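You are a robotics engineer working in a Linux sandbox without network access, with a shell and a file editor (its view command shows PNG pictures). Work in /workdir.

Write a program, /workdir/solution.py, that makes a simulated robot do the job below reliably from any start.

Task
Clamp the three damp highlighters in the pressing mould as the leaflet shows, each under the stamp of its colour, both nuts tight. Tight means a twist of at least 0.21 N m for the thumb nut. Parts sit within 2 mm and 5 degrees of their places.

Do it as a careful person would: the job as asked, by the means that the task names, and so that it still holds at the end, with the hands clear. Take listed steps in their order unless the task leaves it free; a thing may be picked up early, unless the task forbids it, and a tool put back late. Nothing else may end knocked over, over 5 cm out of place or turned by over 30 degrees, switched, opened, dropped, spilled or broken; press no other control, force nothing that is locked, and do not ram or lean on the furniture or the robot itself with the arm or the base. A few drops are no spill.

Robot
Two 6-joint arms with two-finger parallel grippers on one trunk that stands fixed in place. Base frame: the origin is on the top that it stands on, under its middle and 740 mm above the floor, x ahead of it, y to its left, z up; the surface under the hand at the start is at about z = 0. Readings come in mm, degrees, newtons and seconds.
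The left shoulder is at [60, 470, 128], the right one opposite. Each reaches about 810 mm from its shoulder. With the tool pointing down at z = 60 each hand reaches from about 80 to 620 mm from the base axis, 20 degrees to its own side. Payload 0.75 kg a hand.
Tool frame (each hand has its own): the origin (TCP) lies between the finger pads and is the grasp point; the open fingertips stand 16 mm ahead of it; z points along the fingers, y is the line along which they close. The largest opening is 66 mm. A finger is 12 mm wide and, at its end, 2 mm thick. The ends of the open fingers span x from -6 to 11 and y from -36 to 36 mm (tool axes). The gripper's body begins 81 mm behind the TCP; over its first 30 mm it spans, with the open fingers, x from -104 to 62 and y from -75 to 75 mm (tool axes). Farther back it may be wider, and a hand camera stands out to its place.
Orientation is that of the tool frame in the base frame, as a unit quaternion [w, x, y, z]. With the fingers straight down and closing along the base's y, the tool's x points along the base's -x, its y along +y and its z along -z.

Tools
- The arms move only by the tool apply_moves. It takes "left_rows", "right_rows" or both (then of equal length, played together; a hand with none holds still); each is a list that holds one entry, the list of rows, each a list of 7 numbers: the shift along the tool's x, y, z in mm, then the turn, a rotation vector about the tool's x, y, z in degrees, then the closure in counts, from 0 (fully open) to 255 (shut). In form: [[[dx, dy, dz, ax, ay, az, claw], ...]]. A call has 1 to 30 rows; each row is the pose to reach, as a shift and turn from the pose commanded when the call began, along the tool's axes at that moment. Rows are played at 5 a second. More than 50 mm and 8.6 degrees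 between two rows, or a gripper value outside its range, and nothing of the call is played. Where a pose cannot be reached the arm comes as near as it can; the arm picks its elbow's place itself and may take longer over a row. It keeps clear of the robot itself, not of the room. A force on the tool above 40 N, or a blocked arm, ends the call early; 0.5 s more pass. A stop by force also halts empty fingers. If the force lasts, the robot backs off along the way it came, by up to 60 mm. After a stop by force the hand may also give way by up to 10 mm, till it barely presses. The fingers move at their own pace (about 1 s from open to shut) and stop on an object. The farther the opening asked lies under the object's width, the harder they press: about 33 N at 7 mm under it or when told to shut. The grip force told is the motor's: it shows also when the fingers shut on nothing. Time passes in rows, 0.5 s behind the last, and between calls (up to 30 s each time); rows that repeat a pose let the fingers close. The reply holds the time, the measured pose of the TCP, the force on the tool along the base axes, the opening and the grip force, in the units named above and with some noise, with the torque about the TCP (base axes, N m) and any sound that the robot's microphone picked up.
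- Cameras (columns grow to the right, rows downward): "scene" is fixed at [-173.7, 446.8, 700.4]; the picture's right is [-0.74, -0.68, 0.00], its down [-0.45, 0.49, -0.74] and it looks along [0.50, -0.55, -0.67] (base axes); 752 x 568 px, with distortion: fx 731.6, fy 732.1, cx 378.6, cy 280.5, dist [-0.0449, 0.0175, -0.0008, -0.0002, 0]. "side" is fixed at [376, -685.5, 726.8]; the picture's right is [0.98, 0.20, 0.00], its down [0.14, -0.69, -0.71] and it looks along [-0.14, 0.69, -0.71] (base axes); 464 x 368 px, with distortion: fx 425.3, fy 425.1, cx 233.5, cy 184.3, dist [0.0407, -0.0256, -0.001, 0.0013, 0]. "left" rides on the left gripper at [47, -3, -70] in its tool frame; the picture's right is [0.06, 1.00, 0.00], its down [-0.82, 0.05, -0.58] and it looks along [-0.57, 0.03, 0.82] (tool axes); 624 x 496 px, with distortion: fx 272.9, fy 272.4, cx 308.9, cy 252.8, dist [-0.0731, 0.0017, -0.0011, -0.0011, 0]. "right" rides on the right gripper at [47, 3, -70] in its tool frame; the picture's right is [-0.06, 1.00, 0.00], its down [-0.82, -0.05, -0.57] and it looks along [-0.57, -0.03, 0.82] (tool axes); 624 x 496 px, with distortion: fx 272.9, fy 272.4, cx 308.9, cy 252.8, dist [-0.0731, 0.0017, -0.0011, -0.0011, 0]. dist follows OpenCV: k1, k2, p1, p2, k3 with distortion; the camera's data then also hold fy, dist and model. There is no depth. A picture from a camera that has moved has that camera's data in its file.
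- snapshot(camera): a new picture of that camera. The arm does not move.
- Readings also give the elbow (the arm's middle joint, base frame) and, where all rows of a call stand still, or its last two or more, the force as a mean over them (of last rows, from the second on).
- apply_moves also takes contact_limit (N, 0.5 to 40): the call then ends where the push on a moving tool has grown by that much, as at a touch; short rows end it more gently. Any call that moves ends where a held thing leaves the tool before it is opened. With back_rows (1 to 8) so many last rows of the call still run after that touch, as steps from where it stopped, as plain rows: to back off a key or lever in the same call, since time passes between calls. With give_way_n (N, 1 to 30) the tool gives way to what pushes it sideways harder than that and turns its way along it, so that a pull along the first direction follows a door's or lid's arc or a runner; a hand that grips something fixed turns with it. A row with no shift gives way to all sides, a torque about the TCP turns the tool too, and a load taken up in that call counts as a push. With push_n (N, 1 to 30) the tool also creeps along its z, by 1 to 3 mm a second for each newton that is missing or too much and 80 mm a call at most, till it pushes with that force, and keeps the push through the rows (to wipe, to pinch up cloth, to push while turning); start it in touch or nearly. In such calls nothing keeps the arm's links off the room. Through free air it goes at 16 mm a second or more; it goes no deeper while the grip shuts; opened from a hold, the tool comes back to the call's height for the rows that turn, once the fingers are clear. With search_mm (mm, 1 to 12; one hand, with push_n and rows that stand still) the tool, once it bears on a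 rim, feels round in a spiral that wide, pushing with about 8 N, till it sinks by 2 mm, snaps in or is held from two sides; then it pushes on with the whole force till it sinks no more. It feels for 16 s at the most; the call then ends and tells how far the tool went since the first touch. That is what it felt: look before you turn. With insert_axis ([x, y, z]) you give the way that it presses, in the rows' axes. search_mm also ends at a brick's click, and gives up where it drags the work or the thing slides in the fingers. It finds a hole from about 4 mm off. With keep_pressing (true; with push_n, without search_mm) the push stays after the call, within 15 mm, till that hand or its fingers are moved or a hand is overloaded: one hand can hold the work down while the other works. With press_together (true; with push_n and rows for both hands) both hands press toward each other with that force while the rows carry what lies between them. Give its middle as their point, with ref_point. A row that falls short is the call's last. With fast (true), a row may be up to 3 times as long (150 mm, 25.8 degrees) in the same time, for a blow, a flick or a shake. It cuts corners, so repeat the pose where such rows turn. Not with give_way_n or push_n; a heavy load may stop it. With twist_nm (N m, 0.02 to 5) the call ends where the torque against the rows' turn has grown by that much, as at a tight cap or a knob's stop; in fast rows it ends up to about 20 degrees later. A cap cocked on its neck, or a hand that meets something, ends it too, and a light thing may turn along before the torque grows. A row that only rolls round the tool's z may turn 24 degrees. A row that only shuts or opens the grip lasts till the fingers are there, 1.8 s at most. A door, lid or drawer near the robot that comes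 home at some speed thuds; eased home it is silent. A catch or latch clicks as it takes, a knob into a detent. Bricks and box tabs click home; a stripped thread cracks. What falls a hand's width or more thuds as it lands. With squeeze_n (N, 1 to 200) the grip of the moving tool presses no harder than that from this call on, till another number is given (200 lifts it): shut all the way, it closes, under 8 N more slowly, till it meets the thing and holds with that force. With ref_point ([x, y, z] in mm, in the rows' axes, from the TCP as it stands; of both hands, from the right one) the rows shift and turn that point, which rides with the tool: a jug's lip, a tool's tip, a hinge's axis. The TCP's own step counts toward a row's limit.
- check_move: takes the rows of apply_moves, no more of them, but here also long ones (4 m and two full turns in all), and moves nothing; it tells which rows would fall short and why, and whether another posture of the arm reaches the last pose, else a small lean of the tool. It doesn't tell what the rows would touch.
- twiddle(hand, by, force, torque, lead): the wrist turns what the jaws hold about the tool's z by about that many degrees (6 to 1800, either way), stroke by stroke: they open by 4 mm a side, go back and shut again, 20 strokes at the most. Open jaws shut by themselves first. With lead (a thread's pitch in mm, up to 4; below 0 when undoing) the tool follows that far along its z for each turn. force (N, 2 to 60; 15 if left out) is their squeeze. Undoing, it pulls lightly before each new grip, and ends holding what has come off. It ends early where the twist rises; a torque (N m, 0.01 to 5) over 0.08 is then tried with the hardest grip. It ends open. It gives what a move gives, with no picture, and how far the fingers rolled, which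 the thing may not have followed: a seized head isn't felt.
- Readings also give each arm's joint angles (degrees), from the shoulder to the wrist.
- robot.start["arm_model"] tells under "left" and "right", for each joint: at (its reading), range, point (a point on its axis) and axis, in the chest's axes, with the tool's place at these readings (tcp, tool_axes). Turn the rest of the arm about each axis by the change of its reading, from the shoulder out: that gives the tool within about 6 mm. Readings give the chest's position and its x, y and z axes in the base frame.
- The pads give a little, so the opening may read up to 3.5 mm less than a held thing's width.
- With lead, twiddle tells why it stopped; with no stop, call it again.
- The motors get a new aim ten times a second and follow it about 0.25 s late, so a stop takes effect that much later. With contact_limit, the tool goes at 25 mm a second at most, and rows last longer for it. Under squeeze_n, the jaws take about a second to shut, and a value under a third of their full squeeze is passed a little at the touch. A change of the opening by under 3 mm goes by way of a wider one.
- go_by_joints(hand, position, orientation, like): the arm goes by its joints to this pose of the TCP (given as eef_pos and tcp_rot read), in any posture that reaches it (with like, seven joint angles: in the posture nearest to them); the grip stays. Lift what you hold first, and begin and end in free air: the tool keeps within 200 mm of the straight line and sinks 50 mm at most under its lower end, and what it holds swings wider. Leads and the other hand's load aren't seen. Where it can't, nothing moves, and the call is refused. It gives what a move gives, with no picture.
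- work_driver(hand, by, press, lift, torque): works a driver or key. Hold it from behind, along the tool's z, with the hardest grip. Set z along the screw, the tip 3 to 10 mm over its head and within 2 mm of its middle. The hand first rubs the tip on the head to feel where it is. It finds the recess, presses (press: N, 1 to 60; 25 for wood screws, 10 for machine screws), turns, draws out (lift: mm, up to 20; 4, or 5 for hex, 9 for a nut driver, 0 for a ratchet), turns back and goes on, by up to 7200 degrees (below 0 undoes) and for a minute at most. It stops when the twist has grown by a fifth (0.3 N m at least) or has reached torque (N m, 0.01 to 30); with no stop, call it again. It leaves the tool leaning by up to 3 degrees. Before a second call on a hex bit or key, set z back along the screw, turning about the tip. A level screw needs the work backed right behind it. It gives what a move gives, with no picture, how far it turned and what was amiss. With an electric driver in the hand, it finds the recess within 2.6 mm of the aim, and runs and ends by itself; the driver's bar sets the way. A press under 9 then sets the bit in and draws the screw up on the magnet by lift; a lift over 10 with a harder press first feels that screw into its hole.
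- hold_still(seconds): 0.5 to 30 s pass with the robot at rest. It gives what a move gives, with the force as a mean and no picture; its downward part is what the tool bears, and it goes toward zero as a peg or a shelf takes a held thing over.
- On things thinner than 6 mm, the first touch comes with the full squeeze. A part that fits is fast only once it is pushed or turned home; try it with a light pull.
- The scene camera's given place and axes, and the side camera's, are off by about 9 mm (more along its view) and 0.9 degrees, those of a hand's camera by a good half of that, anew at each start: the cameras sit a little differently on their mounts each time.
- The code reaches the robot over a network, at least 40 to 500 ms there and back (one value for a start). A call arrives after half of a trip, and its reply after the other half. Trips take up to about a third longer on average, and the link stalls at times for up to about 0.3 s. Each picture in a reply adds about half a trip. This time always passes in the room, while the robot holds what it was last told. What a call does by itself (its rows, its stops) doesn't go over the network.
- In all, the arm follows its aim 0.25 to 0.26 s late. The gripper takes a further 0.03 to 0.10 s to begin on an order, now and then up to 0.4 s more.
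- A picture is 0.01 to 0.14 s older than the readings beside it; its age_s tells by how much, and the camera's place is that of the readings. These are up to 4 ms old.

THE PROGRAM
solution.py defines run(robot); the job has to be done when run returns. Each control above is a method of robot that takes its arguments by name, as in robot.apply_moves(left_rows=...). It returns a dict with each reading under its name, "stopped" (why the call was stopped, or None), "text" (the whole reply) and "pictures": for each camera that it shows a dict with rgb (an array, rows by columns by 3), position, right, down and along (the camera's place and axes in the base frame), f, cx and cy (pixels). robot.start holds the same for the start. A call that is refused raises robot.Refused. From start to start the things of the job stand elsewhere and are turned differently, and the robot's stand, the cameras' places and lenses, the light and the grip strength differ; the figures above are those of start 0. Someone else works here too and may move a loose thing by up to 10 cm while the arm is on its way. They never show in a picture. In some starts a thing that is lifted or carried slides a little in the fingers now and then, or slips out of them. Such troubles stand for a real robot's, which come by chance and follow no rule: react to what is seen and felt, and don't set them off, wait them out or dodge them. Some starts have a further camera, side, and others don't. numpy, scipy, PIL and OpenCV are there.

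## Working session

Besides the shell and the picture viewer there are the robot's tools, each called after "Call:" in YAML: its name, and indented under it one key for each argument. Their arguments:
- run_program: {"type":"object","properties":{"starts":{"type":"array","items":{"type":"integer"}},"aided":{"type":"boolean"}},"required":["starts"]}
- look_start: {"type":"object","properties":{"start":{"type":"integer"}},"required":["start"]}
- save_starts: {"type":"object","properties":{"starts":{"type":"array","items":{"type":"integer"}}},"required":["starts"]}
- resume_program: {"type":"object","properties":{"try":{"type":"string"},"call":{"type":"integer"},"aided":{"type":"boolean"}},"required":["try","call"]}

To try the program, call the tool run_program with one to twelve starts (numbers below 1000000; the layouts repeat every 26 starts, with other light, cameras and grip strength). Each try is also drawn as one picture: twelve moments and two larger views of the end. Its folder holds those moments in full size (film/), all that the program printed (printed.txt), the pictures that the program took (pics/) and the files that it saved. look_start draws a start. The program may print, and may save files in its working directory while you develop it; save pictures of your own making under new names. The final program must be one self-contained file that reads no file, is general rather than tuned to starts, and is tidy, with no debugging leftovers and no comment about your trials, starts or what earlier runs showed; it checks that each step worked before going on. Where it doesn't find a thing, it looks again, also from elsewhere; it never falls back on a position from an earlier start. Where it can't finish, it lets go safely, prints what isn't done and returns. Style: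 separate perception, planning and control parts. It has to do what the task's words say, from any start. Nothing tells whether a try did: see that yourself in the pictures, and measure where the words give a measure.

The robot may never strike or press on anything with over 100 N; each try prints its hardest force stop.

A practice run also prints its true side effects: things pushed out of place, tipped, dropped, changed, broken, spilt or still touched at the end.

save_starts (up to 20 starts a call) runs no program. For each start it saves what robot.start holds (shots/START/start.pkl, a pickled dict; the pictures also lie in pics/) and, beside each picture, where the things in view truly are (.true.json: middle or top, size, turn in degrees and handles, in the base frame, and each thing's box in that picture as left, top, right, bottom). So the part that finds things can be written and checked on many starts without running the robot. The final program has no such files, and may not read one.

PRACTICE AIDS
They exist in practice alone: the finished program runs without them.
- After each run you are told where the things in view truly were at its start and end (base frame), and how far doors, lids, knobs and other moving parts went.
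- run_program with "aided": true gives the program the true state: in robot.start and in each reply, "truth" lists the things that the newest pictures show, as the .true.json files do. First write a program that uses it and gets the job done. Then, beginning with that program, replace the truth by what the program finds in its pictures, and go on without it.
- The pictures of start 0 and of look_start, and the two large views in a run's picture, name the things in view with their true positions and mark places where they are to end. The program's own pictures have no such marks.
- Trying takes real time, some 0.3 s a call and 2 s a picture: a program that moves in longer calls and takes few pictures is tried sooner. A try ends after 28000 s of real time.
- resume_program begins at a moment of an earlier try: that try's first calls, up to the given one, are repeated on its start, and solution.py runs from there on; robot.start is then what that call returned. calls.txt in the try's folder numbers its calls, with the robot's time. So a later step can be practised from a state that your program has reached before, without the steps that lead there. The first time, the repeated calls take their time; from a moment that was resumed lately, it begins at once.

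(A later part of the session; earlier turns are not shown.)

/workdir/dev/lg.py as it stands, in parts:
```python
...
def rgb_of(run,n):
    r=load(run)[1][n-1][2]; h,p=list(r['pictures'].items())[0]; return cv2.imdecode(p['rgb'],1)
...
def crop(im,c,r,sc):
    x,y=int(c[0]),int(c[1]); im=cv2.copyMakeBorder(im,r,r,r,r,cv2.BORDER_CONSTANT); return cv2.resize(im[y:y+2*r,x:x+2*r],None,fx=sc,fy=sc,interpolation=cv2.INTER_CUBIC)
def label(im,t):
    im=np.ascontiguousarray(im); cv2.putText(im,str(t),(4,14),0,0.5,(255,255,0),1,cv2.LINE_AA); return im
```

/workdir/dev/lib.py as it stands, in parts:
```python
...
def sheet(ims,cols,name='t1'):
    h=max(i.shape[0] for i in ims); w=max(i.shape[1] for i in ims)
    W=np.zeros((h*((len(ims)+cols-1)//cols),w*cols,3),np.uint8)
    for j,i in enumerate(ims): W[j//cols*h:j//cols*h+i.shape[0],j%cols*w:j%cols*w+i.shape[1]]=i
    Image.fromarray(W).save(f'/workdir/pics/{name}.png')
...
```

Call:
run_program:
  starts: [200,201,202,203,204,205,206,207,208,209]
  aided: true

```text
start 200: the program ran to its end; ended at 264 s after 159 calls; force stops 0; side effects: none; picture: runs/033_start200/film.png
truly, at the start (base frame, mm): damp gold pan middle [380.0, 168.0, 19.0], turned 90.0 degrees; gold stamp middle [402.0, -284.0, 24.0], turned -70.0 degrees; damp rose pan middle [220.0, 168.0, 19.0], turned 90.0 degrees; rose stamp middle [242.0, -326.0, 16.0], turned -116.0 degrees; damp bronze pan middle [300.0, 168.0, 19.0], turned 90.0 degrees; bronze stamp middle [120.0, -79.0, 16.0], turned 16.0 degrees; guide plate middle [400.0, -10.0, 14.0], turned -90.0 degrees; clamp bar middle [101.0, 74.0, 5.0], turned 80.0 degrees; thumb nut middle [82.0, -198.0, 9.0], turned 171.0 degrees; thumb nut middle [346.0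, -149.0, 17.0], turned -165.0 degrees; mould base middle [295.0, -10.0, 46.0], turned -90.0 degrees; grey work board middle [300.0, -10.0, 8.0], turned -90.0 degrees; mould leaflet middle [553.0, 37.0, 133.0], turned -90.0 degrees
truly, at the end (base frame, mm): damp gold pan middle [380.0, 168.0, 19.0], turned 90.0 degrees; gold stamp middle [402.0, -284.0, 24.0], turned -70.0 degrees; damp rose pan middle [220.0, 168.0, 19.0], turned 90.0 degrees; rose stamp middle [242.0, -326.0, 16.0], turned -116.0 degrees; damp bronze pan middle [300.0, 168.0, 19.0], turned 90.0 degrees; bronze stamp middle [120.0, -79.0, 16.0], turned 16.0 degrees; guide plate middle [200.0, -171.0, 14.0], turned -90.0 degrees; clamp bar middle [101.0, 74.0, 5.0], turned 80.0 degrees; thumb nut middle [82.0, -198.0, 9.0], turned 171.0 degrees; thumb nut middle [346.0, -149.0, 17.0], turned -165.0 degrees; white wash cloth middle [255.0, -442.0, 19.0]; mould base middle [295.0, -10.0, 46.0], turned -90.0 degrees; grey work board middle [300.0, -10.0, 8.0], turned -90.0 degrees; white tray middle [75.0, -662.0, 18.0], turned -90.0 degrees
put guide plate [([-2.0, 53.0, -21.0], -90.0, 25, [295.0, -10.0, 46.0])]
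the guide plate lay against the mould
put guide plate [([-3.0, 73.0, -32.0], -91.0, 0, [295.0, -10.0, 46.0])]
the guide plate lay against the mould
put guide plate [([-7.0, 62.0, -23.0], -89.0, 19, [295.0, -10.0, 46.0])]
the guide plate lay against the mould
taken
Not done: the gold pan is not in its place; the rose pan is not in its place; the bronze pan is not in its place; the guide plate is not in its place; the gold stamp is not in its place; the rose stamp is not in its place; the bronze stamp is not in its place; the clamp bar is not in its place; the first nut is not in its place; the second nut is not in its place; the nuts are not tight

start 201: the program ran to its end; ended at 251 s after 140 calls; force stops 0; side effects: none; picture: runs/033_start201/film.png
truly, at the start (base frame, mm): damp gold pan middle [430.0, 118.0, 19.0], turned 90.0 degrees; gold stamp middle [147.0, 14.0, 16.0], turned 36.0 degrees; damp rose pan middle [270.0, 118.0, 19.0], turned 90.0 degrees; rose stamp middle [125.0, -62.0, 16.0], turned -20.0 degrees; damp bronze pan middle [350.0, 118.0, 19.0], turned 90.0 degrees; bronze stamp middle [115.0, -182.0, 16.0], turned 64.0 degrees; guide plate middle [450.0, -60.0, 14.0], turned -90.0 degrees; clamp bar middle [256.0, -80.0, 13.0], turned 82.0 degrees; thumb nut middle [287.0, -358.0, 9.0], turned 16.0 degrees; thumb nut middle [441.0, -193.0, 17.0], turned -82.0 degrees; mould base middle [345.0, -60.0, 46.0], turned -90.0 degrees; grey work board middle [350.0, -60.0, 8.0], turned -90.0 degrees; mould leaflet middle [608.0, -68.0, 133.0], turned -90.0 degrees; white wash cloth middle [305.0, -492.0, 19.0]
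truly, at the end (base frame, mm): damp gold pan middle [430.0, 118.0, 19.0], turned 90.0 degrees; gold stamp middle [147.0, 14.0, 16.0], turned 36.0 degrees; damp rose pan middle [270.0, 118.0, 19.0], turned 90.0 degrees; rose stamp middle [125.0, -62.0, 16.0], turned -20.0 degrees; damp bronze pan middle [350.0, 118.0, 19.0], turned 90.0 degrees; bronze stamp middle [115.0, -182.0, 16.0], turned 64.0 degrees; guide plate middle [450.0, -60.0, 14.0], turned -90.0 degrees; clamp bar middle [281.0, -68.0, 13.0], turned 89.0 degrees; thumb nut middle [287.0, -358.0, 9.0], turned 16.0 degrees; thumb nut middle [441.0, -193.0, 17.0], turned -82.0 degrees; white wash cloth middle [305.0, -492.0, 19.0]; mould base middle [345.0, -60.0, 46.0], turned -90.0 degrees; grey work board middle [350.0, -60.0, 8.0], turned -90.0 degrees; white tray middle [125.0, -712.0, 18.0], turned -90.0 degrees
the clamp bar has slipped out
put clamp bar [([9.0, -57.0, -33.0], 89.0, 0, [345.0, -60.0, 46.0])]
the clamp bar lay against the mould
the clamp bar lay against the mould
the clamp bar lay against the mould
the clamp bar lay against the mould
the clamp bar lay against the mould
the clamp bar lay against the mould
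the clamp bar lay against the mould
the clamp bar lay against the mould
the clamp bar lay against the mould
the clamp bar lay against the mould
Stopped: the clamp bar could not be seated
Not done: the gold pan is not in its place; the rose pan is not in its place; the bronze pan is not in its place; the guide plate is not in its place; the gold stamp is not in its place; the rose stamp is not in its place; the bronze stamp is not in its place; the clamp bar is not in its place; the first nut is not in its place; the second nut is not in its place; the nuts are not tight

start 202: the program ran to its end; ended at 303 s after 155 calls; force stops 0; side effects: none; picture: runs/033_start202/film.png
truly, at the start (base frame, mm): damp gold pan middle [380.0, 168.0, 19.0], turned 90.0 degrees; gold stamp middle [307.0, -237.0, 24.0], turned -92.0 degrees; damp rose pan middle [220.0, 168.0, 19.0], turned 90.0 degrees; rose stamp middle [400.0, -318.0, 16.0], turned 90.0 degrees; damp bronze pan middle [300.0, 168.0, 19.0], turned 90.0 degrees; bronze stamp middle [90.0, 35.0, 16.0], turned -150.0 degrees; guide plate middle [400.0, -10.0, 14.0], turned -90.0 degrees; clamp bar middle [206.0, 4.0, 13.0], turned -100.0 degrees; thumb nut middle [260.0, -152.0, 17.0], turned -153.0 degrees; thumb nut middle [162.0, -188.0, 17.0], turned -109.0 degrees; mould base middle [295.0, -10.0, 46.0], turned -90.0 degrees; grey work board middle [300.0, -10.0, 8.0], turned -90.0 degrees; mould leaflet middle [559.0, -14.0, 133.0], turned -89.0 degrees
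truly, at the end (base frame, mm): damp gold pan middle [380.0, 168.0, 19.0], turned 90.0 degrees; gold stamp middle [307.0, -237.0, 24.0], turned -92.0 degrees; damp rose pan middle [220.0, 168.0, 19.0], turned 90.0 degrees; rose stamp middle [400.0, -318.0, 16.0], turned 90.0 degrees; damp bronze pan middle [300.0, 168.0, 19.0], turned 90.0 degrees; bronze stamp middle [90.0, 35.0, 16.0], turned -150.0 degrees; guide plate middle [400.0, -10.0, 14.0], turned -90.0 degrees; clamp bar middle [206.0, 4.0, 13.0], turned -101.0 degrees; thumb nut middle [190.0, 231.0, 17.0], turned -105.0 degrees; thumb nut middle [162.0, -188.0, 17.0], turned -109.0 degrees; white wash cloth middle [255.0, -442.0, 19.0]; mould base middle [295.0, -10.0, 46.0], turned -90.0 degrees; grey work board middle [300.0, -10.0, 8.0], turned -90.0 degrees; white tray middle [75.0, -662.0, 18.0], turned -90.0 degrees
flipped [([241.0, -102.0, -29.0], 3.0, 180, [295.0, -10.0, 46.0]), ([180.0, -130.0, -29.0], -109.0, 0, [295.0, -10.0, 46.0])]
the first nut is not seen in the other hand
stopped in row 19 (right hand): the held thing left the tool; the commanded pose is now the measured one
taken [([-240.0, -110.0, -15.0], -105.0, 0, [295.0, -10.0, 46.0]), ([181.0, -129.0, -29.0], -109.0, 0, [295.0, -10.0, 46.0])]
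Not done: the gold pan is not in its place; the rose pan is not in its place; the bronze pan is not in its place; the guide plate is not in its place; the gold stamp is not in its place; the rose stamp is not in its place; the bronze stamp is not in its place; the clamp bar is not in its place; the first nut is not in its place; the second nut is not in its place; the nuts are not tight

start 203: the program ran to its end; ended at 283 s after 147 calls; force stops 0; side effects: none; picture: runs/033_start203/film.png
truly, at the start (base frame, mm): damp gold pan middle [380.0, 118.0, 19.0], turned 90.0 degrees; gold stamp middle [170.0, -371.0, 16.0], turned -158.0 degrees; damp rose pan middle [220.0, 118.0, 19.0], turned 90.0 degrees; rose stamp middle [372.0, -420.0, 16.0], turned 99.0 degrees; damp bronze pan middle [300.0, 118.0, 19.0], turned 90.0 degrees; bronze stamp middle [367.0, -207.0, 24.0], turned -30.0 degrees; guide plate middle [116.0, 92.0, 10.0], turned -79.0 degrees; clamp bar middle [195.0, -60.0, 13.0], turned -90.0 degrees; thumb nut middle [305.0, -375.0, 9.0], turned 25.0 degrees; thumb nut middle [410.0, -120.0, 17.0], turned -159.0 degrees; mould base middle [295.0, -60.0, 46.0], turned -90.0 degrees; grey work board middle [300.0, -60.0, 8.0], turned -90.0 degrees; mould leaflet middle [561.0, -91.0, 133.0], turned -89.0 degrees; white wash cloth middle [255.0, -492.0, 19.0]
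truly, at the end (base frame, mm): damp gold pan middle [380.0, 118.0, 19.0], turned 90.0 degrees; gold stamp middle [170.0, -371.0, 16.0], turned -158.0 degrees; damp rose pan middle [220.0, 118.0, 19.0], turned 90.0 degrees; rose stamp middle [372.0, -420.0, 16.0], turned 99.0 degrees; damp bronze pan middle [300.0, 118.0, 19.0], turned 90.0 degrees; bronze stamp middle [367.0, -207.0, 24.0], turned -30.0 degrees; guide plate middle [116.0, 92.0, 10.0], turned -79.0 degrees; clamp bar middle [195.0, -60.0, 13.0], turned -90.0 degrees; thumb nut middle [220.0, -201.0, 17.0], turned 57.0 degrees; thumb nut middle [410.0, -120.0, 17.0], turned -159.0 degrees; white wash cloth middle [255.0, -492.0, 19.0]; mould base middle [295.0, -60.0, 46.0], turned -90.0 degrees; grey work board middle [300.0, -60.0, 8.0], turned -90.0 degrees; mould leaflet middle [561.0, -91.0, 133.0], turned -89.0 degrees
flipped [([-81.0, 86.0, -29.0], -132.0, 180, [295.0, -60.0, 46.0]), ([60.0, 115.0, -29.0], -159.0, 0, [295.0, -60.0, 46.0])]
taken [([143.0, -74.0, -16.0], 58.0, 1, [295.0, -60.0, 46.0]), ([59.0, 115.0, -29.0], -159.0, 0, [295.0, -60.0, 46.0])]
Not done: the gold pan is not in its place; the rose pan is not in its place; the bronze pan is not in its place; the guide plate is not in its place; the gold stamp is not in its place; the rose stamp is not in its place; the bronze stamp is not in its place; the clamp bar is not in its place; the first nut is not in its place; the second nut is not in its place; the nuts are not tight

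start 204: the program ran to its end; ended at 58 s after 32 calls; force stops 0; side effects: none; picture: runs/033_start204/film.png
truly, at the start (base frame, mm): damp gold pan middle [380.0, 168.0, 19.0], turned 90.0 degrees; gold stamp middle [313.0, -288.0, 24.0], turned 2.0 degrees; damp rose pan middle [220.0, 168.0, 19.0], turned 90.0 degrees; rose stamp middle [424.0, -309.0, 20.0], turned -64.0 degrees; damp bronze pan middle [300.0, 168.0, 19.0], turned 90.0 degrees; bronze stamp middle [189.0, -156.0, 24.0], turned -57.0 degrees; guide plate middle [400.0, -10.0, 14.0], turned -90.0 degrees; clamp bar middle [195.0, -10.0, 13.0], turned -90.0 degrees; thumb nut middle [370.0, -194.0, 17.0], turned 10.0 degrees; thumb nut middle [249.0, -238.0, 17.0], turned 169.0 degrees; mould base middle [295.0, -10.0, 46.0], turned -90.0 degrees; grey work board middle [300.0, -10.0, 8.0], turned -90.0 degrees; mould leaflet middle [562.0, 12.0, 133.0], turned -91.0 degrees; white wash cloth middle [255.0, -442.0, 19.0]
truly, at the end (base frame, mm): damp gold pan middle [380.0, 168.0, 19.0], turned 90.0 degrees; gold stamp middle [313.0, -288.0, 24.0], turned 2.0 degrees; damp rose pan middle [220.0, 168.0, 19.0], turned 90.0 degrees; rose stamp middle [424.0, -309.0, 20.0], turned -64.0 degrees; damp bronze pan middle [300.0, 168.0, 19.0], turned 90.0 degrees; bronze stamp middle [189.0, -156.0, 24.0], turned -57.0 degrees; guide plate middle [356.0, -20.0, 23.0], turned -90.0 degrees; clamp bar middle [195.0, -10.0, 13.0], turned -90.0 degrees; thumb nut middle [370.0, -194.0, 17.0], turned 10.0 degrees; thumb nut middle [249.0, -238.0, 17.0], turned 169.0 degrees; white wash cloth middle [255.0, -442.0, 19.0]; mould base middle [295.0, -10.0, 46.0], turned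 -90.0 degrees; grey work board middle [300.0, -10.0, 8.0], turned -90.0 degrees; white tray middle [75.0, -662.0, 18.0], turned -90.0 degrees
Stopped: stopped in row 9 (right hand): the held thing left the tool; the commanded pose is now the measured one
Not done: the gold pan is not in its place; the rose pan is not in its place; the bronze pan is not in its place; the guide plate is not in its place; the gold stamp is not in its place; the rose stamp is not in its place; the bronze stamp is not in its place; the clamp bar is not in its place; the first nut is not in its place; the second nut is not in its place; the nuts are not tight

start 205: the program ran to its end; ended at 329 s after 168 calls; force stops 0; side effects: none; picture: runs/033_start205/film.png
truly, at the start (base frame, mm): damp gold pan middle [430.0, 168.0, 19.0], turned 90.0 degrees; gold stamp middle [265.0, -18.0, 24.0], turned 104.0 degrees; damp rose pan middle [270.0, 168.0, 19.0], turned 90.0 degrees; rose stamp middle [499.0, -259.0, 21.0], turned -85.0 degrees; damp bronze pan middle [350.0, 168.0, 19.0], turned 90.0 degrees; bronze stamp middle [202.0, 108.0, 22.0], turned 17.0 degrees; guide plate middle [450.0, -10.0, 14.0], turned -90.0 degrees; clamp bar middle [259.0, -315.0, 5.0], turned 179.0 degrees; thumb nut middle [413.0, -346.0, 9.0], turned 72.0 degrees; thumb nut middle [223.0, -83.0, 17.0], turned 50.0 degrees; mould base middle [345.0, -10.0, 46.0], turned -90.0 degrees; grey work board middle [350.0, -10.0, 8.0], turned -90.0 degrees; mould leaflet middle [609.0, 8.0, 133.0], turned -90.0 degrees; white wash cloth middle [305.0, -442.0, 19.0]
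truly, at the end (base frame, mm): damp gold pan middle [430.0, 168.0, 19.0], turned 90.0 degrees; gold stamp middle [238.0, -22.0, 24.0], turned 109.0 degrees; damp rose pan middle [270.0, 168.0, 19.0], turned 90.0 degrees; rose stamp middle [500.0, -259.0, 21.0], turned -85.0 degrees; damp bronze pan middle [350.0, 168.0, 19.0], turned 90.0 degrees; bronze stamp middle [201.0, 108.0, 22.0], turned 16.0 degrees; guide plate middle [450.0, -10.0, 14.0], turned -90.0 degrees; clamp bar middle [266.0, -9.0, 21.0], turned -91.0 degrees; thumb nut middle [413.0, -346.0, 9.0], turned 72.0 degrees; thumb nut middle [223.0, -83.0, 17.0], turned 50.0 degrees; white wash cloth middle [305.0, -442.0, 19.0]; mould base middle [345.0, -10.0, 46.0], turned -90.0 degrees; white tray middle [125.0, -662.0, 18.0], turned -90.0 degrees; grey work board middle [350.0, -10.0, 8.0], turned -90.0 degrees
the clamp bar has moved
put clamp bar [([-1.0, -56.0, -24.0], -90.0, 57, [345.0, -10.0, 46.0])]
the clamp bar lay against the mould
the clamp bar lay against the mould
the clamp bar was missed
the clamp bar was missed
the clamp bar lay against the mould
the clamp bar was missed
the clamp bar is not where it was
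the clamp bar is not where it was
the clamp bar is not where it was
the clamp bar is not where it was
Stopped: the clamp bar could not be seated
Not done: the gold pan is not in its place; the rose pan is not in its place; the bronze pan is not in its place; the guide plate is not in its place; the gold stamp is not in its place; the rose stamp is not in its place; the bronze stamp is not in its place; the clamp bar is not in its place; the first nut is not in its place; the second nut is not in its place; the nuts are not tight

start 206: the program ran to its end; ended at 333 s after 156 calls; force stops 0; side effects: mould nut0 is still touched; picture: runs/033_start206/film.png
truly, at the start (base frame, mm): damp gold pan middle [380.0, 168.0, 19.0], turned 90.0 degrees; gold stamp middle [201.0, -165.0, 24.0], turned -109.0 degrees; damp rose pan middle [220.0, 168.0, 19.0], turned 90.0 degrees; rose stamp middle [248.0, -313.0, 16.0], turned 111.0 degrees; damp bronze pan middle [300.0, 168.0, 19.0], turned 90.0 degrees; bronze stamp middle [411.0, -168.0, 24.0], turned 164.0 degrees; guide plate middle [400.0, -10.0, 14.0], turned -90.0 degrees; clamp bar middle [387.0, 255.0, 13.0], turned -5.0 degrees; thumb nut middle [313.0, -210.0, 17.0], turned -6.0 degrees; thumb nut middle [371.0, -344.0, 9.0], turned -160.0 degrees; mould base middle [295.0, -10.0, 46.0], turned -90.0 degrees; grey work board middle [300.0, -10.0, 8.0], turned -90.0 degrees; mould leaflet middle [565.0, -10.0, 133.0], turned -90.0 degrees; white wash cloth middle [255.0, -442.0, 19.0]
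truly, at the end (base frame, mm): damp gold pan middle [380.0, 168.0, 19.0], turned 90.0 degrees; gold stamp middle [201.0, -165.0, 24.0], turned -109.0 degrees; damp rose pan middle [220.0, 168.0, 19.0], turned 90.0 degrees; rose stamp middle [248.0, -313.0, 16.0], turned 111.0 degrees; damp bronze pan middle [300.0, 168.0, 19.0], turned 90.0 degrees; bronze stamp middle [411.0, -168.0, 24.0], turned 164.0 degrees; guide plate middle [400.0, -10.0, 14.0], turned -90.0 degrees; clamp bar middle [387.0, 255.0, 13.0], turned -5.0 degrees; thumb nut middle [228.0, 0.0, 227.0], turned 0.0 degrees; thumb nut middle [371.0, -344.0, 9.0], turned -160.0 degrees; mould base middle [295.0, -10.0, 46.0], turned -90.0 degrees; grey work board middle [300.0, -10.0, 8.0], turned -90.0 degrees; mould leaflet middle [565.0, -10.0, 133.0], turned -90.0 degrees
flipped [([-39.0, -95.0, -29.0], 29.0, 180, [295.0, -10.0, 46.0]), ([334.0, 75.0, -37.0], -160.0, 0, [295.0, -10.0, 46.0])]
the first nut is not seen in the other hand
the first nut is not seen in the other hand
Stopped: DEV GUARD
~~^^^^^^^^^^^^^^^^^^^
  File "solution.py", line 1447, in request
    return getattr(self.robot, name)(**arguments)
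           ~~~~~~~~~~~~~~~~~~~~~~~~~^^^^^^^^^^^^^
  File "solution.py", line 2275, in f
    if now-t0>_D.get('tmax',1800) or len(s.log)>1600: raise RuntimeError('DEV GUARD')
                                                      ^^^^^^^^^^^^^^^^^^^^^^^^^^^^^^^
RuntimeError: DEV GUARD

start 207: the program ran to its end; ended at 314 s after 132 calls; force stops 0; side effects: none; picture: runs/033_start207/film.png
truly, at the start (base frame, mm): damp gold pan middle [430.0, 118.0, 19.0], turned 90.0 degrees; gold stamp middle [473.0, -248.0, 24.0], turned -152.0 degrees; damp rose pan middle [270.0, 118.0, 19.0], turned 90.0 degrees; rose stamp middle [196.0, -240.0, 21.0], turned 148.0 degrees; damp bronze pan middle [350.0, 118.0, 19.0], turned 90.0 degrees; bronze stamp middle [105.0, -20.0, 16.0], turned 45.0 degrees; guide plate middle [450.0, -60.0, 14.0], turned -90.0 degrees; clamp bar middle [245.0, -60.0, 13.0], turned -90.0 degrees; thumb nut middle [270.0, -327.0, 17.0], turned -17.0 degrees; thumb nut middle [294.0, -245.0, 17.0], turned -46.0 degrees; mould base middle [345.0, -60.0, 46.0], turned -90.0 degrees; grey work board middle [350.0, -60.0, 8.0], turned -90.0 degrees; mould leaflet middle [617.0, -47.0, 133.0], turned -90.0 degrees; white wash cloth middle [305.0, -492.0, 19.0]
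truly, at the end (base frame, mm): damp gold pan middle [430.0, 118.0, 19.0], turned 90.0 degrees; gold stamp middle [473.0, -248.0, 24.0], turned -152.0 degrees; damp rose pan middle [270.0, 118.0, 19.0], turned 90.0 degrees; rose stamp middle [196.0, -240.0, 21.0], turned 148.0 degrees; damp bronze pan middle [350.0, 118.0, 19.0], turned 90.0 degrees; bronze stamp middle [105.0, -20.0, 16.0], turned 45.0 degrees; guide plate middle [450.0, -60.0, 14.0], turned -90.0 degrees; clamp bar middle [245.0, -60.0, 13.0], turned -90.0 degrees; thumb nut middle [309.0, -200.0, 17.0], turned -153.0 degrees; thumb nut middle [294.0, -245.0, 17.0], turned -46.0 degrees; white wash cloth middle [305.0, -492.0, 19.0]; mould base middle [345.0, -60.0, 46.0], turned -90.0 degrees; grey work board middle [350.0, -60.0, 8.0], turned -90.0 degrees; white tray middle [125.0, -712.0, 18.0], turned -90.0 degrees
flipped [([-242.0, -101.0, -29.0], -134.0, 180, [345.0, -60.0, 46.0]), ([184.0, -54.0, -29.0], -46.0, 0, [345.0, -60.0, 46.0])]
the second nut is not seen in the other hand
taken [([219.0, -100.0, -15.0], -151.0, 0, [345.0, -60.0, 46.0]), ([184.0, -54.0, -29.0], -46.0, 0, [345.0, -60.0, 46.0])]
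stopped in row 11 (right hand): the held thing left the tool; the commanded pose is now the measured one
Not done: the gold pan is not in its place; the rose pan is not in its place; the bronze pan is not in its place; the guide plate is not in its place; the gold stamp is not in its place; the rose stamp is not in its place; the bronze stamp is not in its place; the clamp bar is not in its place; the first nut is not in its place; the second nut is not in its place; the nuts are not tight

start 208: the program ran to its end; ended at 206 s after 122 calls; force stops 0; side effects: none; picture: runs/033_start208/film.png
truly, at the start (base frame, mm): damp gold pan middle [380.0, 168.0, 19.0], turned 90.0 degrees; gold stamp middle [409.0, -196.0, 24.0], turned -56.0 degrees; damp rose pan middle [220.0, 168.0, 19.0], turned 90.0 degrees; rose stamp middle [433.0, -296.0, 22.0], turned 137.0 degrees; damp bronze pan middle [300.0, 168.0, 19.0], turned 90.0 degrees; bronze stamp middle [117.0, -206.0, 16.0], turned 38.0 degrees; guide plate middle [400.0, -10.0, 14.0], turned -90.0 degrees; clamp bar middle [195.0, -10.0, 13.0], turned -90.0 degrees; thumb nut middle [103.0, -329.0, 9.0], turned -165.0 degrees; thumb nut middle [308.0, -274.0, 17.0], turned 81.0 degrees; mould base middle [295.0, -10.0, 46.0], turned -90.0 degrees; grey work board middle [300.0, -10.0, 8.0], turned -90.0 degrees; mould leaflet middle [559.0, 52.0, 133.0], turned -89.0 degrees; white wash cloth middle [255.0, -442.0, 19.0]
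truly, at the end (base frame, mm): damp gold pan middle [380.0, 168.0, 19.0], turned 90.0 degrees; gold stamp middle [409.0, -196.0, 24.0], turned -56.0 degrees; damp rose pan middle [220.0, 168.0, 19.0], turned 90.0 degrees; rose stamp middle [434.0, -296.0, 22.0], turned 137.0 degrees; damp bronze pan middle [300.0, 168.0, 19.0], turned 90.0 degrees; bronze stamp middle [117.0, -206.0, 16.0], turned 38.0 degrees; guide plate middle [389.0, -51.0, 14.0], turned -90.0 degrees; clamp bar middle [195.0, -10.0, 13.0], turned -90.0 degrees; thumb nut middle [103.0, -329.0, 9.0], turned -165.0 degrees; thumb nut middle [308.0, -274.0, 17.0], turned 81.0 degrees; white wash cloth middle [255.0, -442.0, 19.0]; mould base middle [295.0, -10.0, 46.0], turned -90.0 degrees; grey work board middle [300.0, -10.0, 8.0], turned -90.0 degrees; white tray middle [75.0, -662.0, 18.0], turned -90.0 degrees; mould leaflet middle [559.0, 52.0, 133.0], turned -89.0 degrees
put guide plate [([-5.0, 52.0, -20.0], -90.0, 26, [295.0, -10.0, 46.0])]
the guide plate lay against the mould
put guide plate [([-8.0, 72.0, -32.0], -89.0, 0, [295.0, -10.0, 46.0])]
the guide plate lay against the mould
put guide plate [([-1.0, 62.0, -23.0], -91.0, 19, [295.0, -10.0, 46.0])]
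the guide plate lay against the mould
taken
Not done: the gold pan is not in its place; the rose pan is not in its place; the bronze pan is not in its place; the guide plate is not in its place; the gold stamp is not in its place; the rose stamp is not in its place; the bronze stamp is not in its place; the clamp bar is not in its place; the first nut is not in its place; the second nut is not in its place; the nuts are not tight

start 209: the program ran to its end; ended at 248 s after 129 calls; force stops 0; side effects: none; picture: runs/033_start209/film.png
truly, at the start (base frame, mm): damp gold pan middle [430.0, 168.0, 19.0], turned 90.0 degrees; gold stamp middle [250.0, 71.0, 24.0], turned 71.0 degrees; damp rose pan middle [270.0, 168.0, 19.0], turned 90.0 degrees; rose stamp middle [337.0, -330.0, 16.0], turned -73.0 degrees; damp bronze pan middle [350.0, 168.0, 19.0], turned 90.0 degrees; bronze stamp middle [477.0, -304.0, 21.0], turned -150.0 degrees; guide plate middle [472.0, -97.0, 14.0], turned 88.0 degrees; clamp bar middle [139.0, 60.0, 5.0], turned 82.0 degrees; thumb nut middle [200.0, -195.0, 10.0], turned -120.0 degrees; thumb nut middle [267.0, -169.0, 17.0], turned 70.0 degrees; mould base middle [345.0, -10.0, 46.0], turned -90.0 degrees; grey work board middle [350.0, -10.0, 8.0], turned -90.0 degrees; mould leaflet middle [615.0, -10.0, 133.0], turned -90.0 degrees; white wash cloth middle [305.0, -442.0, 19.0]
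truly, at the end (base frame, mm): damp gold pan middle [430.0, 168.0, 19.0], turned 90.0 degrees; gold stamp middle [246.0, 71.0, 24.0], turned 70.0 degrees; damp rose pan middle [270.0, 168.0, 19.0], turned 90.0 degrees; rose stamp middle [337.0, -330.0, 16.0], turned -73.0 degrees; damp bronze pan middle [350.0, 168.0, 19.0], turned 90.0 degrees; bronze stamp middle [477.0, -304.0, 21.0], turned -150.0 degrees; guide plate middle [472.0, -97.0, 14.0], turned 88.0 degrees; clamp bar middle [280.0, -13.0, 13.0], turned 89.0 degrees; thumb nut middle [201.0, -195.0, 10.0], turned -119.0 degrees; thumb nut middle [267.0, -169.0, 17.0], turned 70.0 degrees; white wash cloth middle [305.0, -442.0, 19.0]; mould base middle [345.0, -10.0, 46.0], turned -90.0 degrees; white tray middle [125.0, -662.0, 18.0], turned -90.0 degrees; grey work board middle [350.0, -10.0, 8.0], turned -90.0 degrees
put clamp bar [([3.0, -58.0, -33.0], 91.0, 0, [345.0, -10.0, 46.0])]
the clamp bar lay against the mould
the clamp bar lay against the mould
the clamp bar lay against the mould
the clamp bar lay against the mould
the clamp bar lay against the mould
the clamp bar lay against the mould
the clamp bar lay against the mould
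the clamp bar lay against the mould
the clamp bar lay against the mould
the clamp bar lay against the mould
Stopped: the clamp bar could not be seated
Not done: the gold pan is not in its place; the rose pan is not in its place; the bronze pan is not in its place; the guide plate is not in its place; the gold stamp is not in its place; the rose stamp is not in its place; the bronze stamp is not in its place; the clamp bar is not in its place; the first nut is not in its place; the second nut is not in its place; the nuts are not tight
```

```bash
cd /workdir; grep -h -A9 "DRAG" runs/033_start209/trace.txt | sed -E 's/ +/ /g' | cut -c1-190 | head -22; grep -h "DRAG" runs/033_start20[0159]/trace.txt | sed -E 's/ +/ /g; s/array//g' | cut -c1-150; grep -h "offered\|FLIPPED" runs/033_start20[2367]/trace.txt | sed -E 's/ +/ /g'| cut -c1-110; cat > /tmp/v3.py <<'E'
exec(open('/workdir/dev/lg.py').read())
import re
ims=[]
for S in (202,203,206,207):
    run=f'033_start{S}'; T=open(f'/workdir/runs/{run}/trace.txt').read().split('FLIPPED')[1]
    for m in [int(x) for x in re.findall(r'\[(\d+) \d+s\]\s+offered',T)][:4]:
        ims.append(label(crop(rgb_of(run,m),(310,230),90,2),f'{S} {m}'))
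sheet(ims,5,'t1')
E
python3 /tmp/v3.py
```

```text
[33 58s] DRAG [array([283.5, -13.5, 12.5]), array([251.3, -13.4, 12.5])] [([3.0, -58.0, -33.0], 91.0, 0, [345.0, -10.0, 46.0])]
[34 61s] grip right (0, 12) 0.10 F [3.0, 5.5, 0.4]
[35 63s] move right 5 [285.2 -9.9 64.8] err [ 0.4 -0.4 -1. -0.2 -0. 0. ] F [0.2, 0.9, 0.8]
[36 67s] move right 18 [253.1 -9.8 29.8] err [ 0.4 0.8 2.1 0.2 -0.1 -0.2] F [2.7, 5.9, -0.1]
[38 70s] move right 6 [253.9 -8.7 76.8] err [ 0.5 1.2 0.2 -0. 0. 0.1] F [-0.2, 0.4, -3.1]
[38 70s] SETBACK the clamp bar lay against the mould
[39 72s] grip right (44,) 43.60 F [0.4, 0.3, -2.8]
[40 74s] move right 6 [254.5 -7. 130. ] err [ 0.1 1.4 1. -0. 0. 0.1] F [0.1, 0.8, -1.2]
[41 75s] move right 4 [246.9 -24.1 165. ] err [ 0.7 0.7 3.1 0.2 -0.3 -0. ] F [2.2, 6.5, 1.3]
[42 75s] find clamp bar (False,) [285.6 -13.4 8.1] yaw 90.2 tilt [0.6 0.7] | est-true [-0.4 -0.3 0.1] ttilt 0 tz [8.0, 18.0]
[42 75s] DRAG [array([282.4, -13.2, 12.5]), array([251.5, -13.1, 12.5])] [([3.0, -59.0, -33.0], 91.0, 0, [345.0, -10.0, 46.0])]
[43 79s] grip right (0, 12) 0.00 F [0.7, 2.6, -0.3]
[44 81s] move right 6 [284.2 -9.7 64.8] err [ 1.6 -0.3 -0.6 -0.1 -0.1 0.1] F [0.5, 0.7, 1.9]
[45 85s] move right 17 [253.2 -9.5 29.8] err [ 0.7 0.1 1.7 0.1 -0.1 -0.1] F [2.7, 5.5, -0.4]
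[47 88s] move right 6 [253.6 -9.2 76.4] err [-0. 0.1 0.7 0.1 -0.1 0.3] F [-0.3, 0.4, -2.6]
[47 88s] SETBACK the clamp bar lay against the mould
[48 90s] grip right (44,) 44.00 F [0.5, 0.7, -2.6]
[49 92s] move right 6 [253.2 -8.6 130. ] err [ 0.1 0.1 0.9 0.2 0. -0.2] F [1.4, 1.1, -2.4]
[50 93s] move right 4 [245.6 -26.9 165. ] err [-1.1 -1.6 1.2 0.1 -0.2 -0.2] F [2.4, 6.5, 0.6]
[51 93s] find clamp bar (False,) [284.6 -13.2 8.3] yaw 90.2 tilt [0.8 0.9] | est-true [-0.3 -0.1 0.3] ttilt 0 tz [8.0, 18.0]
[51 93s] DRAG [array([281.5, -13. , 12.5]), array([251.4, -12.9, 12.5])] [([3.0, -60.0, -33.0], 91.0, 0, [345.0, -10.0, 46.0])]
[52 97s] grip right (0, 12) 0.30 F [1.3, 4.7, 0.4]
[50 102s] DRAG [([360.5, -9.4, 12.5]), ([405.8, -9.5, 12.5])] [([-2.0, 53.0, -21.0], -90.0, 25, [295.0, -10.0, 46.0])]
[89 157s] DRAG [([378.4, -8.9, 12.5]), ([405.8, -9. , 12.5])] [([-3.0, 73.0, -32.0], -91.0, 0, [295.0, -10.0, 46.0])]
[125 208s] DRAG [([368.7, -4.9, 12.5]), ([405.8, -5. , 12.5])] [([-7.0, 62.0, -23.0], -89.0, 19, [295.0, -10.0, 46.0])]
[48 73s] DRAG [([285.7, -72.1, 12.5]), ([253.3, -72.1, 12.5])] [([9.0, -57.0, -33.0], 89.0, 0, [345.0, -60.0, 46.0])]
[57 90s] DRAG [([285.1, -71.9, 12.5]), ([253.3, -71.9, 12.5])] [([9.0, -58.0, -33.0], 89.0, 0, [345.0, -60.0, 46.0])]
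[66 108s] DRAG [([283.9, -71.6, 12.5]), ([253.3, -71.6, 12.5])] [([9.0, -59.0, -33.0], 89.0, 0, [345.0, -60.0, 46.0])]
[75 126s] DRAG [([283.4, -71.6, 12.5]), ([253.3, -71.6, 12.5])] [([9.0, -60.0, -33.0], 89.0, 0, [345.0, -60.0, 46.0])]
[84 143s] DRAG [([282.7, -71.6, 12.5]), ([253.3, -71.7, 12.5])] [([9.0, -60.0, -33.0], 89.0, 0, [345.0, -60.0, 46.0])]
[94 161s] DRAG [([282. , -71.4, 12.5]), ([253.3, -71.4, 12.5])] [([9.0, -61.0, -33.0], 89.0, 0, [345.0, -60.0, 46.0])]
[103 179s] DRAG [([281.2, -71.2, 12.5]), ([253.3, -71.2, 12.5])] [([9.0, -62.0, -33.0], 89.0, 0, [345.0, -60.0, 46.0])]
[112 196s] DRAG [([280.8, -71.6, 12.5]), ([253.3, -71.6, 12.5])] [([9.0, -62.0, -33.0], 89.0, 0, [345.0, -60.0, 46.0])]
[121 213s] DRAG [([280.2, -71.6, 12.5]), ([253.3, -71.6, 12.5])] [([8.0, -63.0, -33.0], 89.0, 0, [345.0, -60.0, 46.0])]
[130 230s] DRAG [([279.4, -71.4, 12.5]), ([253.3, -71.4, 12.5])] [([8.0, -64.0, -33.0], 89.0, 0, [345.0, -60.0, 46.0])]
[50 91s] DRAG [([290.4, 33.3, 12.5]), ([255.5, 33.5, 12.5])] [([-1.0, -56.0, -24.0], -90.0, 57, [345.0, -10.0, 46.0])]
[60 120s] DRAG [([289.4, -22.4, 12.5]), ([255.2, -22.2, 12.5])] [([-1.0, -59.0, -23.0], -87.0, 8, [345.0, -10.0, 46.0])]
[110 209s] DRAG [([280.7, 15.4, 12.5]), ([255. , 15.5, 12.5])] [([-1.0, -72.0, -25.0], -94.0, 90, [345.0, -10.0, 46.0])]
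[33 58s] DRAG [([283.5, -13.5, 12.5]), ([251.3, -13.4, 12.5])] [([3.0, -58.0, -33.0], 91.0, 0, [345.0, -10.0, 46.0])]
[42 75s] DRAG [([282.4, -13.2, 12.5]), ([251.5, -13.1, 12.5])] [([3.0, -59.0, -33.0], 91.0, 0, [345.0, -10.0, 46.0])]
[51 93s] DRAG [([281.5, -13. , 12.5]), ([251.4, -12.9, 12.5])] [([3.0, -60.0, -33.0], 91.0, 0, [345.0, -10.0, 46.0])]
[61 113s] DRAG [([280.7, -13.2, 12.5]), ([251.5, -13.1, 12.5])] [([3.0, -61.0, -33.0], 91.0, 0, [345.0, -10.0, 46.0])]
[70 131s] DRAG [([280.1, -13.3, 12.5]), ([251.5, -13.2, 12.5])] [([3.0, -61.0, -33.0], 91.0, 0, [345.0, -10.0, 46.0])]
[80 150s] DRAG [([279.4, -13.2, 12.5]), ([251.4, -13.1, 12.5])] [([3.0, -62.0, -33.0], 90.0, 0, [345.0, -10.0, 46.0])]
[89 169s] DRAG [([278.9, -13.5, 12.5]), ([251.5, -13.4, 12.5])] [([3.0, -62.0, -33.0], 90.0, 0, [345.0, -10.0, 46.0])]
[99 187s] DRAG [([278.6, -13.1, 12.5]), ([251.4, -13. , 12.5])] [([3.0, -63.0, -33.0], 90.0, 0, [345.0, -10.0, 46.0])]
[109 207s] DRAG [([277.7, -13.3, 12.5]), ([251.5, -13.2, 12.5])] [([3.0, -64.0, -33.0], 90.0, 0, [345.0, -10.0, 46.0])]
[119 226s] DRAG [([276.9, -13.4, 12.5]), ([251.5, -13.3, 12.5])] [([3.0, -64.0, -33.0], 90.0, 0, [345.0, -10.0, 46.0])]
[51 102s] offered 0.91 [225.2 8.8 230.7] [ -0.3 -57.3 0.1] | est-true [ 3.2 -2.7 1.7] ttilt 90 tz [208.0, 249.
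[53 104s] offered 0.99 [225.6 9. 230.1] [ -0.8 -57.3 0.4] | est-true [ 3.4 -2.5 2.2] ttilt 90 tz [208.0, 249.0
[55 106s] offered 0.99 [225.8 9.4 229.9] [ -1.1 -57.3 0.2] | est-true [ 3.7 -2.1 1.9] ttilt 90 tz [207.0, 249.
[69 139s] === FLIPPED [ 190. -252.6 8.3] yaw 58.8 tilt [0.3 0.3] [([241.0, -102.0, -29.0], 3.0, 180, [295.0, -
[87 174s] offered 0.28 [225.9 10.7 227.9] [ 0. 57.3 0.2] | est-true [ 0.9 18.2 0.9] ttilt 90 tz [206.0, 247.0]
[114 237s] offered 0.82 [229.8 -14.7 231.2] [-0.2 57.3 -0.3] | est-true [ 4.8 -9.2 2.2] ttilt 89 tz [208.0, 25
[116 239s] offered 0.84 [228.5 -11.8 230.3] [-0.7 57.3 -0.6] | est-true [ 4.4 -6.3 1.2] ttilt 89 tz [207.0, 25
[118 241s] offered 0.95 [229. -12.2 229.9] [-0.7 57.3 -0. ] | est-true [ 4.9 -6.7 1.9] ttilt 89 tz [207.0, 250
[31 67s] offered 0.95 [225.6 -12.8 228.2] [-0.3 57.3 -0. ] | est-true [-2.4 -2.3 1.2] ttilt 90 tz [208.0, 246.
[33 69s] offered 1.00 [225. -13. 227.8] [-0.1 57.3 -0. ] | est-true [-3. -2.5 1.8] ttilt 90 tz [207.0, 245.0]
[35 71s] offered 1.00 [225. -13. 227.7] [ 0. 57.3 0.1] | est-true [-3. -2.5 1.7] ttilt 90 tz [207.0, 245.0]
[61 121s] === FLIPPED [379.8 19. 8.5] yaw -60.4 tilt [-0. -0.4] [([-81.0, 86.0, -29.0], -132.0, 180, [295.0, -
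[83 172s] offered 0.92 [226.2 -13.8 228.9] [ 0.1 57.3 -0.2] | est-true [-2.7 -4.3 1.9] ttilt 90 tz [208.0, 246
[85 174s] offered 0.92 [226.3 -14.9 228.7] [ 0.4 57.3 -0.2] | est-true [-1.6 -5.4 1.7] ttilt 90 tz [208.0, 245
[87 176s] offered 0.93 [226.4 -14.2 228.5] [ 0. 57.3 -0.2] | est-true [-1.6 -4.7 2.4] ttilt 90 tz [208.0, 245.
[52 103s] offered 1.00 [225.6 10.5 229.8] [ -0.1 -57.3 0.2] | est-true [-2.4 1. 1.8] ttilt 90 tz [207.0, 249.0
[54 105s] offered 0.96 [225.4 10.7 229.2] [ 0.2 -57.3 0. ] | est-true [-2.5 1.2 1.2] ttilt 90 tz [207.0, 249.0
[56 107s] offered 0.93 [225.4 10.8 229.4] [ 0.3 -57.3 -0.2] | est-true [-2.5 1.3 1.3] ttilt 90 tz [206.0, 249.
[71 144s] === FLIPPED [198.3 28.9 8.5] yaw 75.3 tilt [0.1 0.3] [([-39.0, -95.0, -29.0], 29.0, 180, [295.0, -10
[92 190s] offered 0.42 [228.6 -3.2 234.8] [ -0.2 -57.3 0.1] | est-true [ 0.6 -12.7 5.8] ttilt 92 tz [210.0, 24
[122 259s] offered 0.39 [239.5 2.5 228.2] [ -0. -57.3 0. ] | est-true [12.5 -8. 0.2] ttilt 90 tz [210.0, 246.0
[150 324s] offered 0.77 [227.6 13.2 229.6] [ -0.3 -57.3 -0.1] | est-true [-0.4 4.7 0.6] ttilt 92 tz [210.0, 24
[152 326s] offered 0.93 [226.3 10.4 229.2] [ -0.3 -57.3 -0.3] | est-true [-1.8 1.9 1.2] ttilt 92 tz [209.0, 24
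[154 328s] offered 0.93 [226.2 10.5 229. ] [ -0.2 -57.3 -0.7] | est-true [-1.9 2. 0.9] ttilt 92 tz [209.0, 247
[29 73s] offered 1.00 [230.5 -7.6 227.5] [-0.4 57.3 -1.2] | est-true [2.5 2.9 0.3] ttilt 87 tz [208.0, 246.0]
[31 76s] offered 1.00 [230.1 -7.2 226.8] [-0.5 57.3 -2.1] | est-true [ 3.1 3.3 -0.5] ttilt 87 tz [208.0, 246.0
[33 79s] offered 1.00 [230.3 -8. 226.4] [-0.3 57.3 -2. ] | est-true [ 3.3 2.5 -0.9] ttilt 87 tz [207.0, 246.0]
[48 119s] === FLIPPED [237. 182.6 7.9] yaw -58.8 tilt [ 0. -0.2] [([-242.0, -101.0, -29.0], -134.0, 180, [345.
[68 164s] offered 0.25 [233. 6.1 234.2] [ 0.1 -57.3 0.1] | est-true [ 7. -1.4 4.2] ttilt 89 tz [211.0, 249.0]
[97 238s] offered 0.80 [227.4 14.7 231.8] [ -0.1 -57.3 -0.5] | est-true [1.4 7.2 1.7] ttilt 89 tz [211.0, 249.
[99 242s] offered 0.93 [226.2 12.3 231. ] [ -0.6 -57.3 -0.3] | est-true [0.1 4.8 1.9] ttilt 89 tz [211.0, 248.
[101 244s] offered 1.00 [226.2 11.6 230.7] [ -1. -57.3 -0. ] | est-true [0. 4.1 1.7] ttilt 89 tz [210.0, 248.0
```

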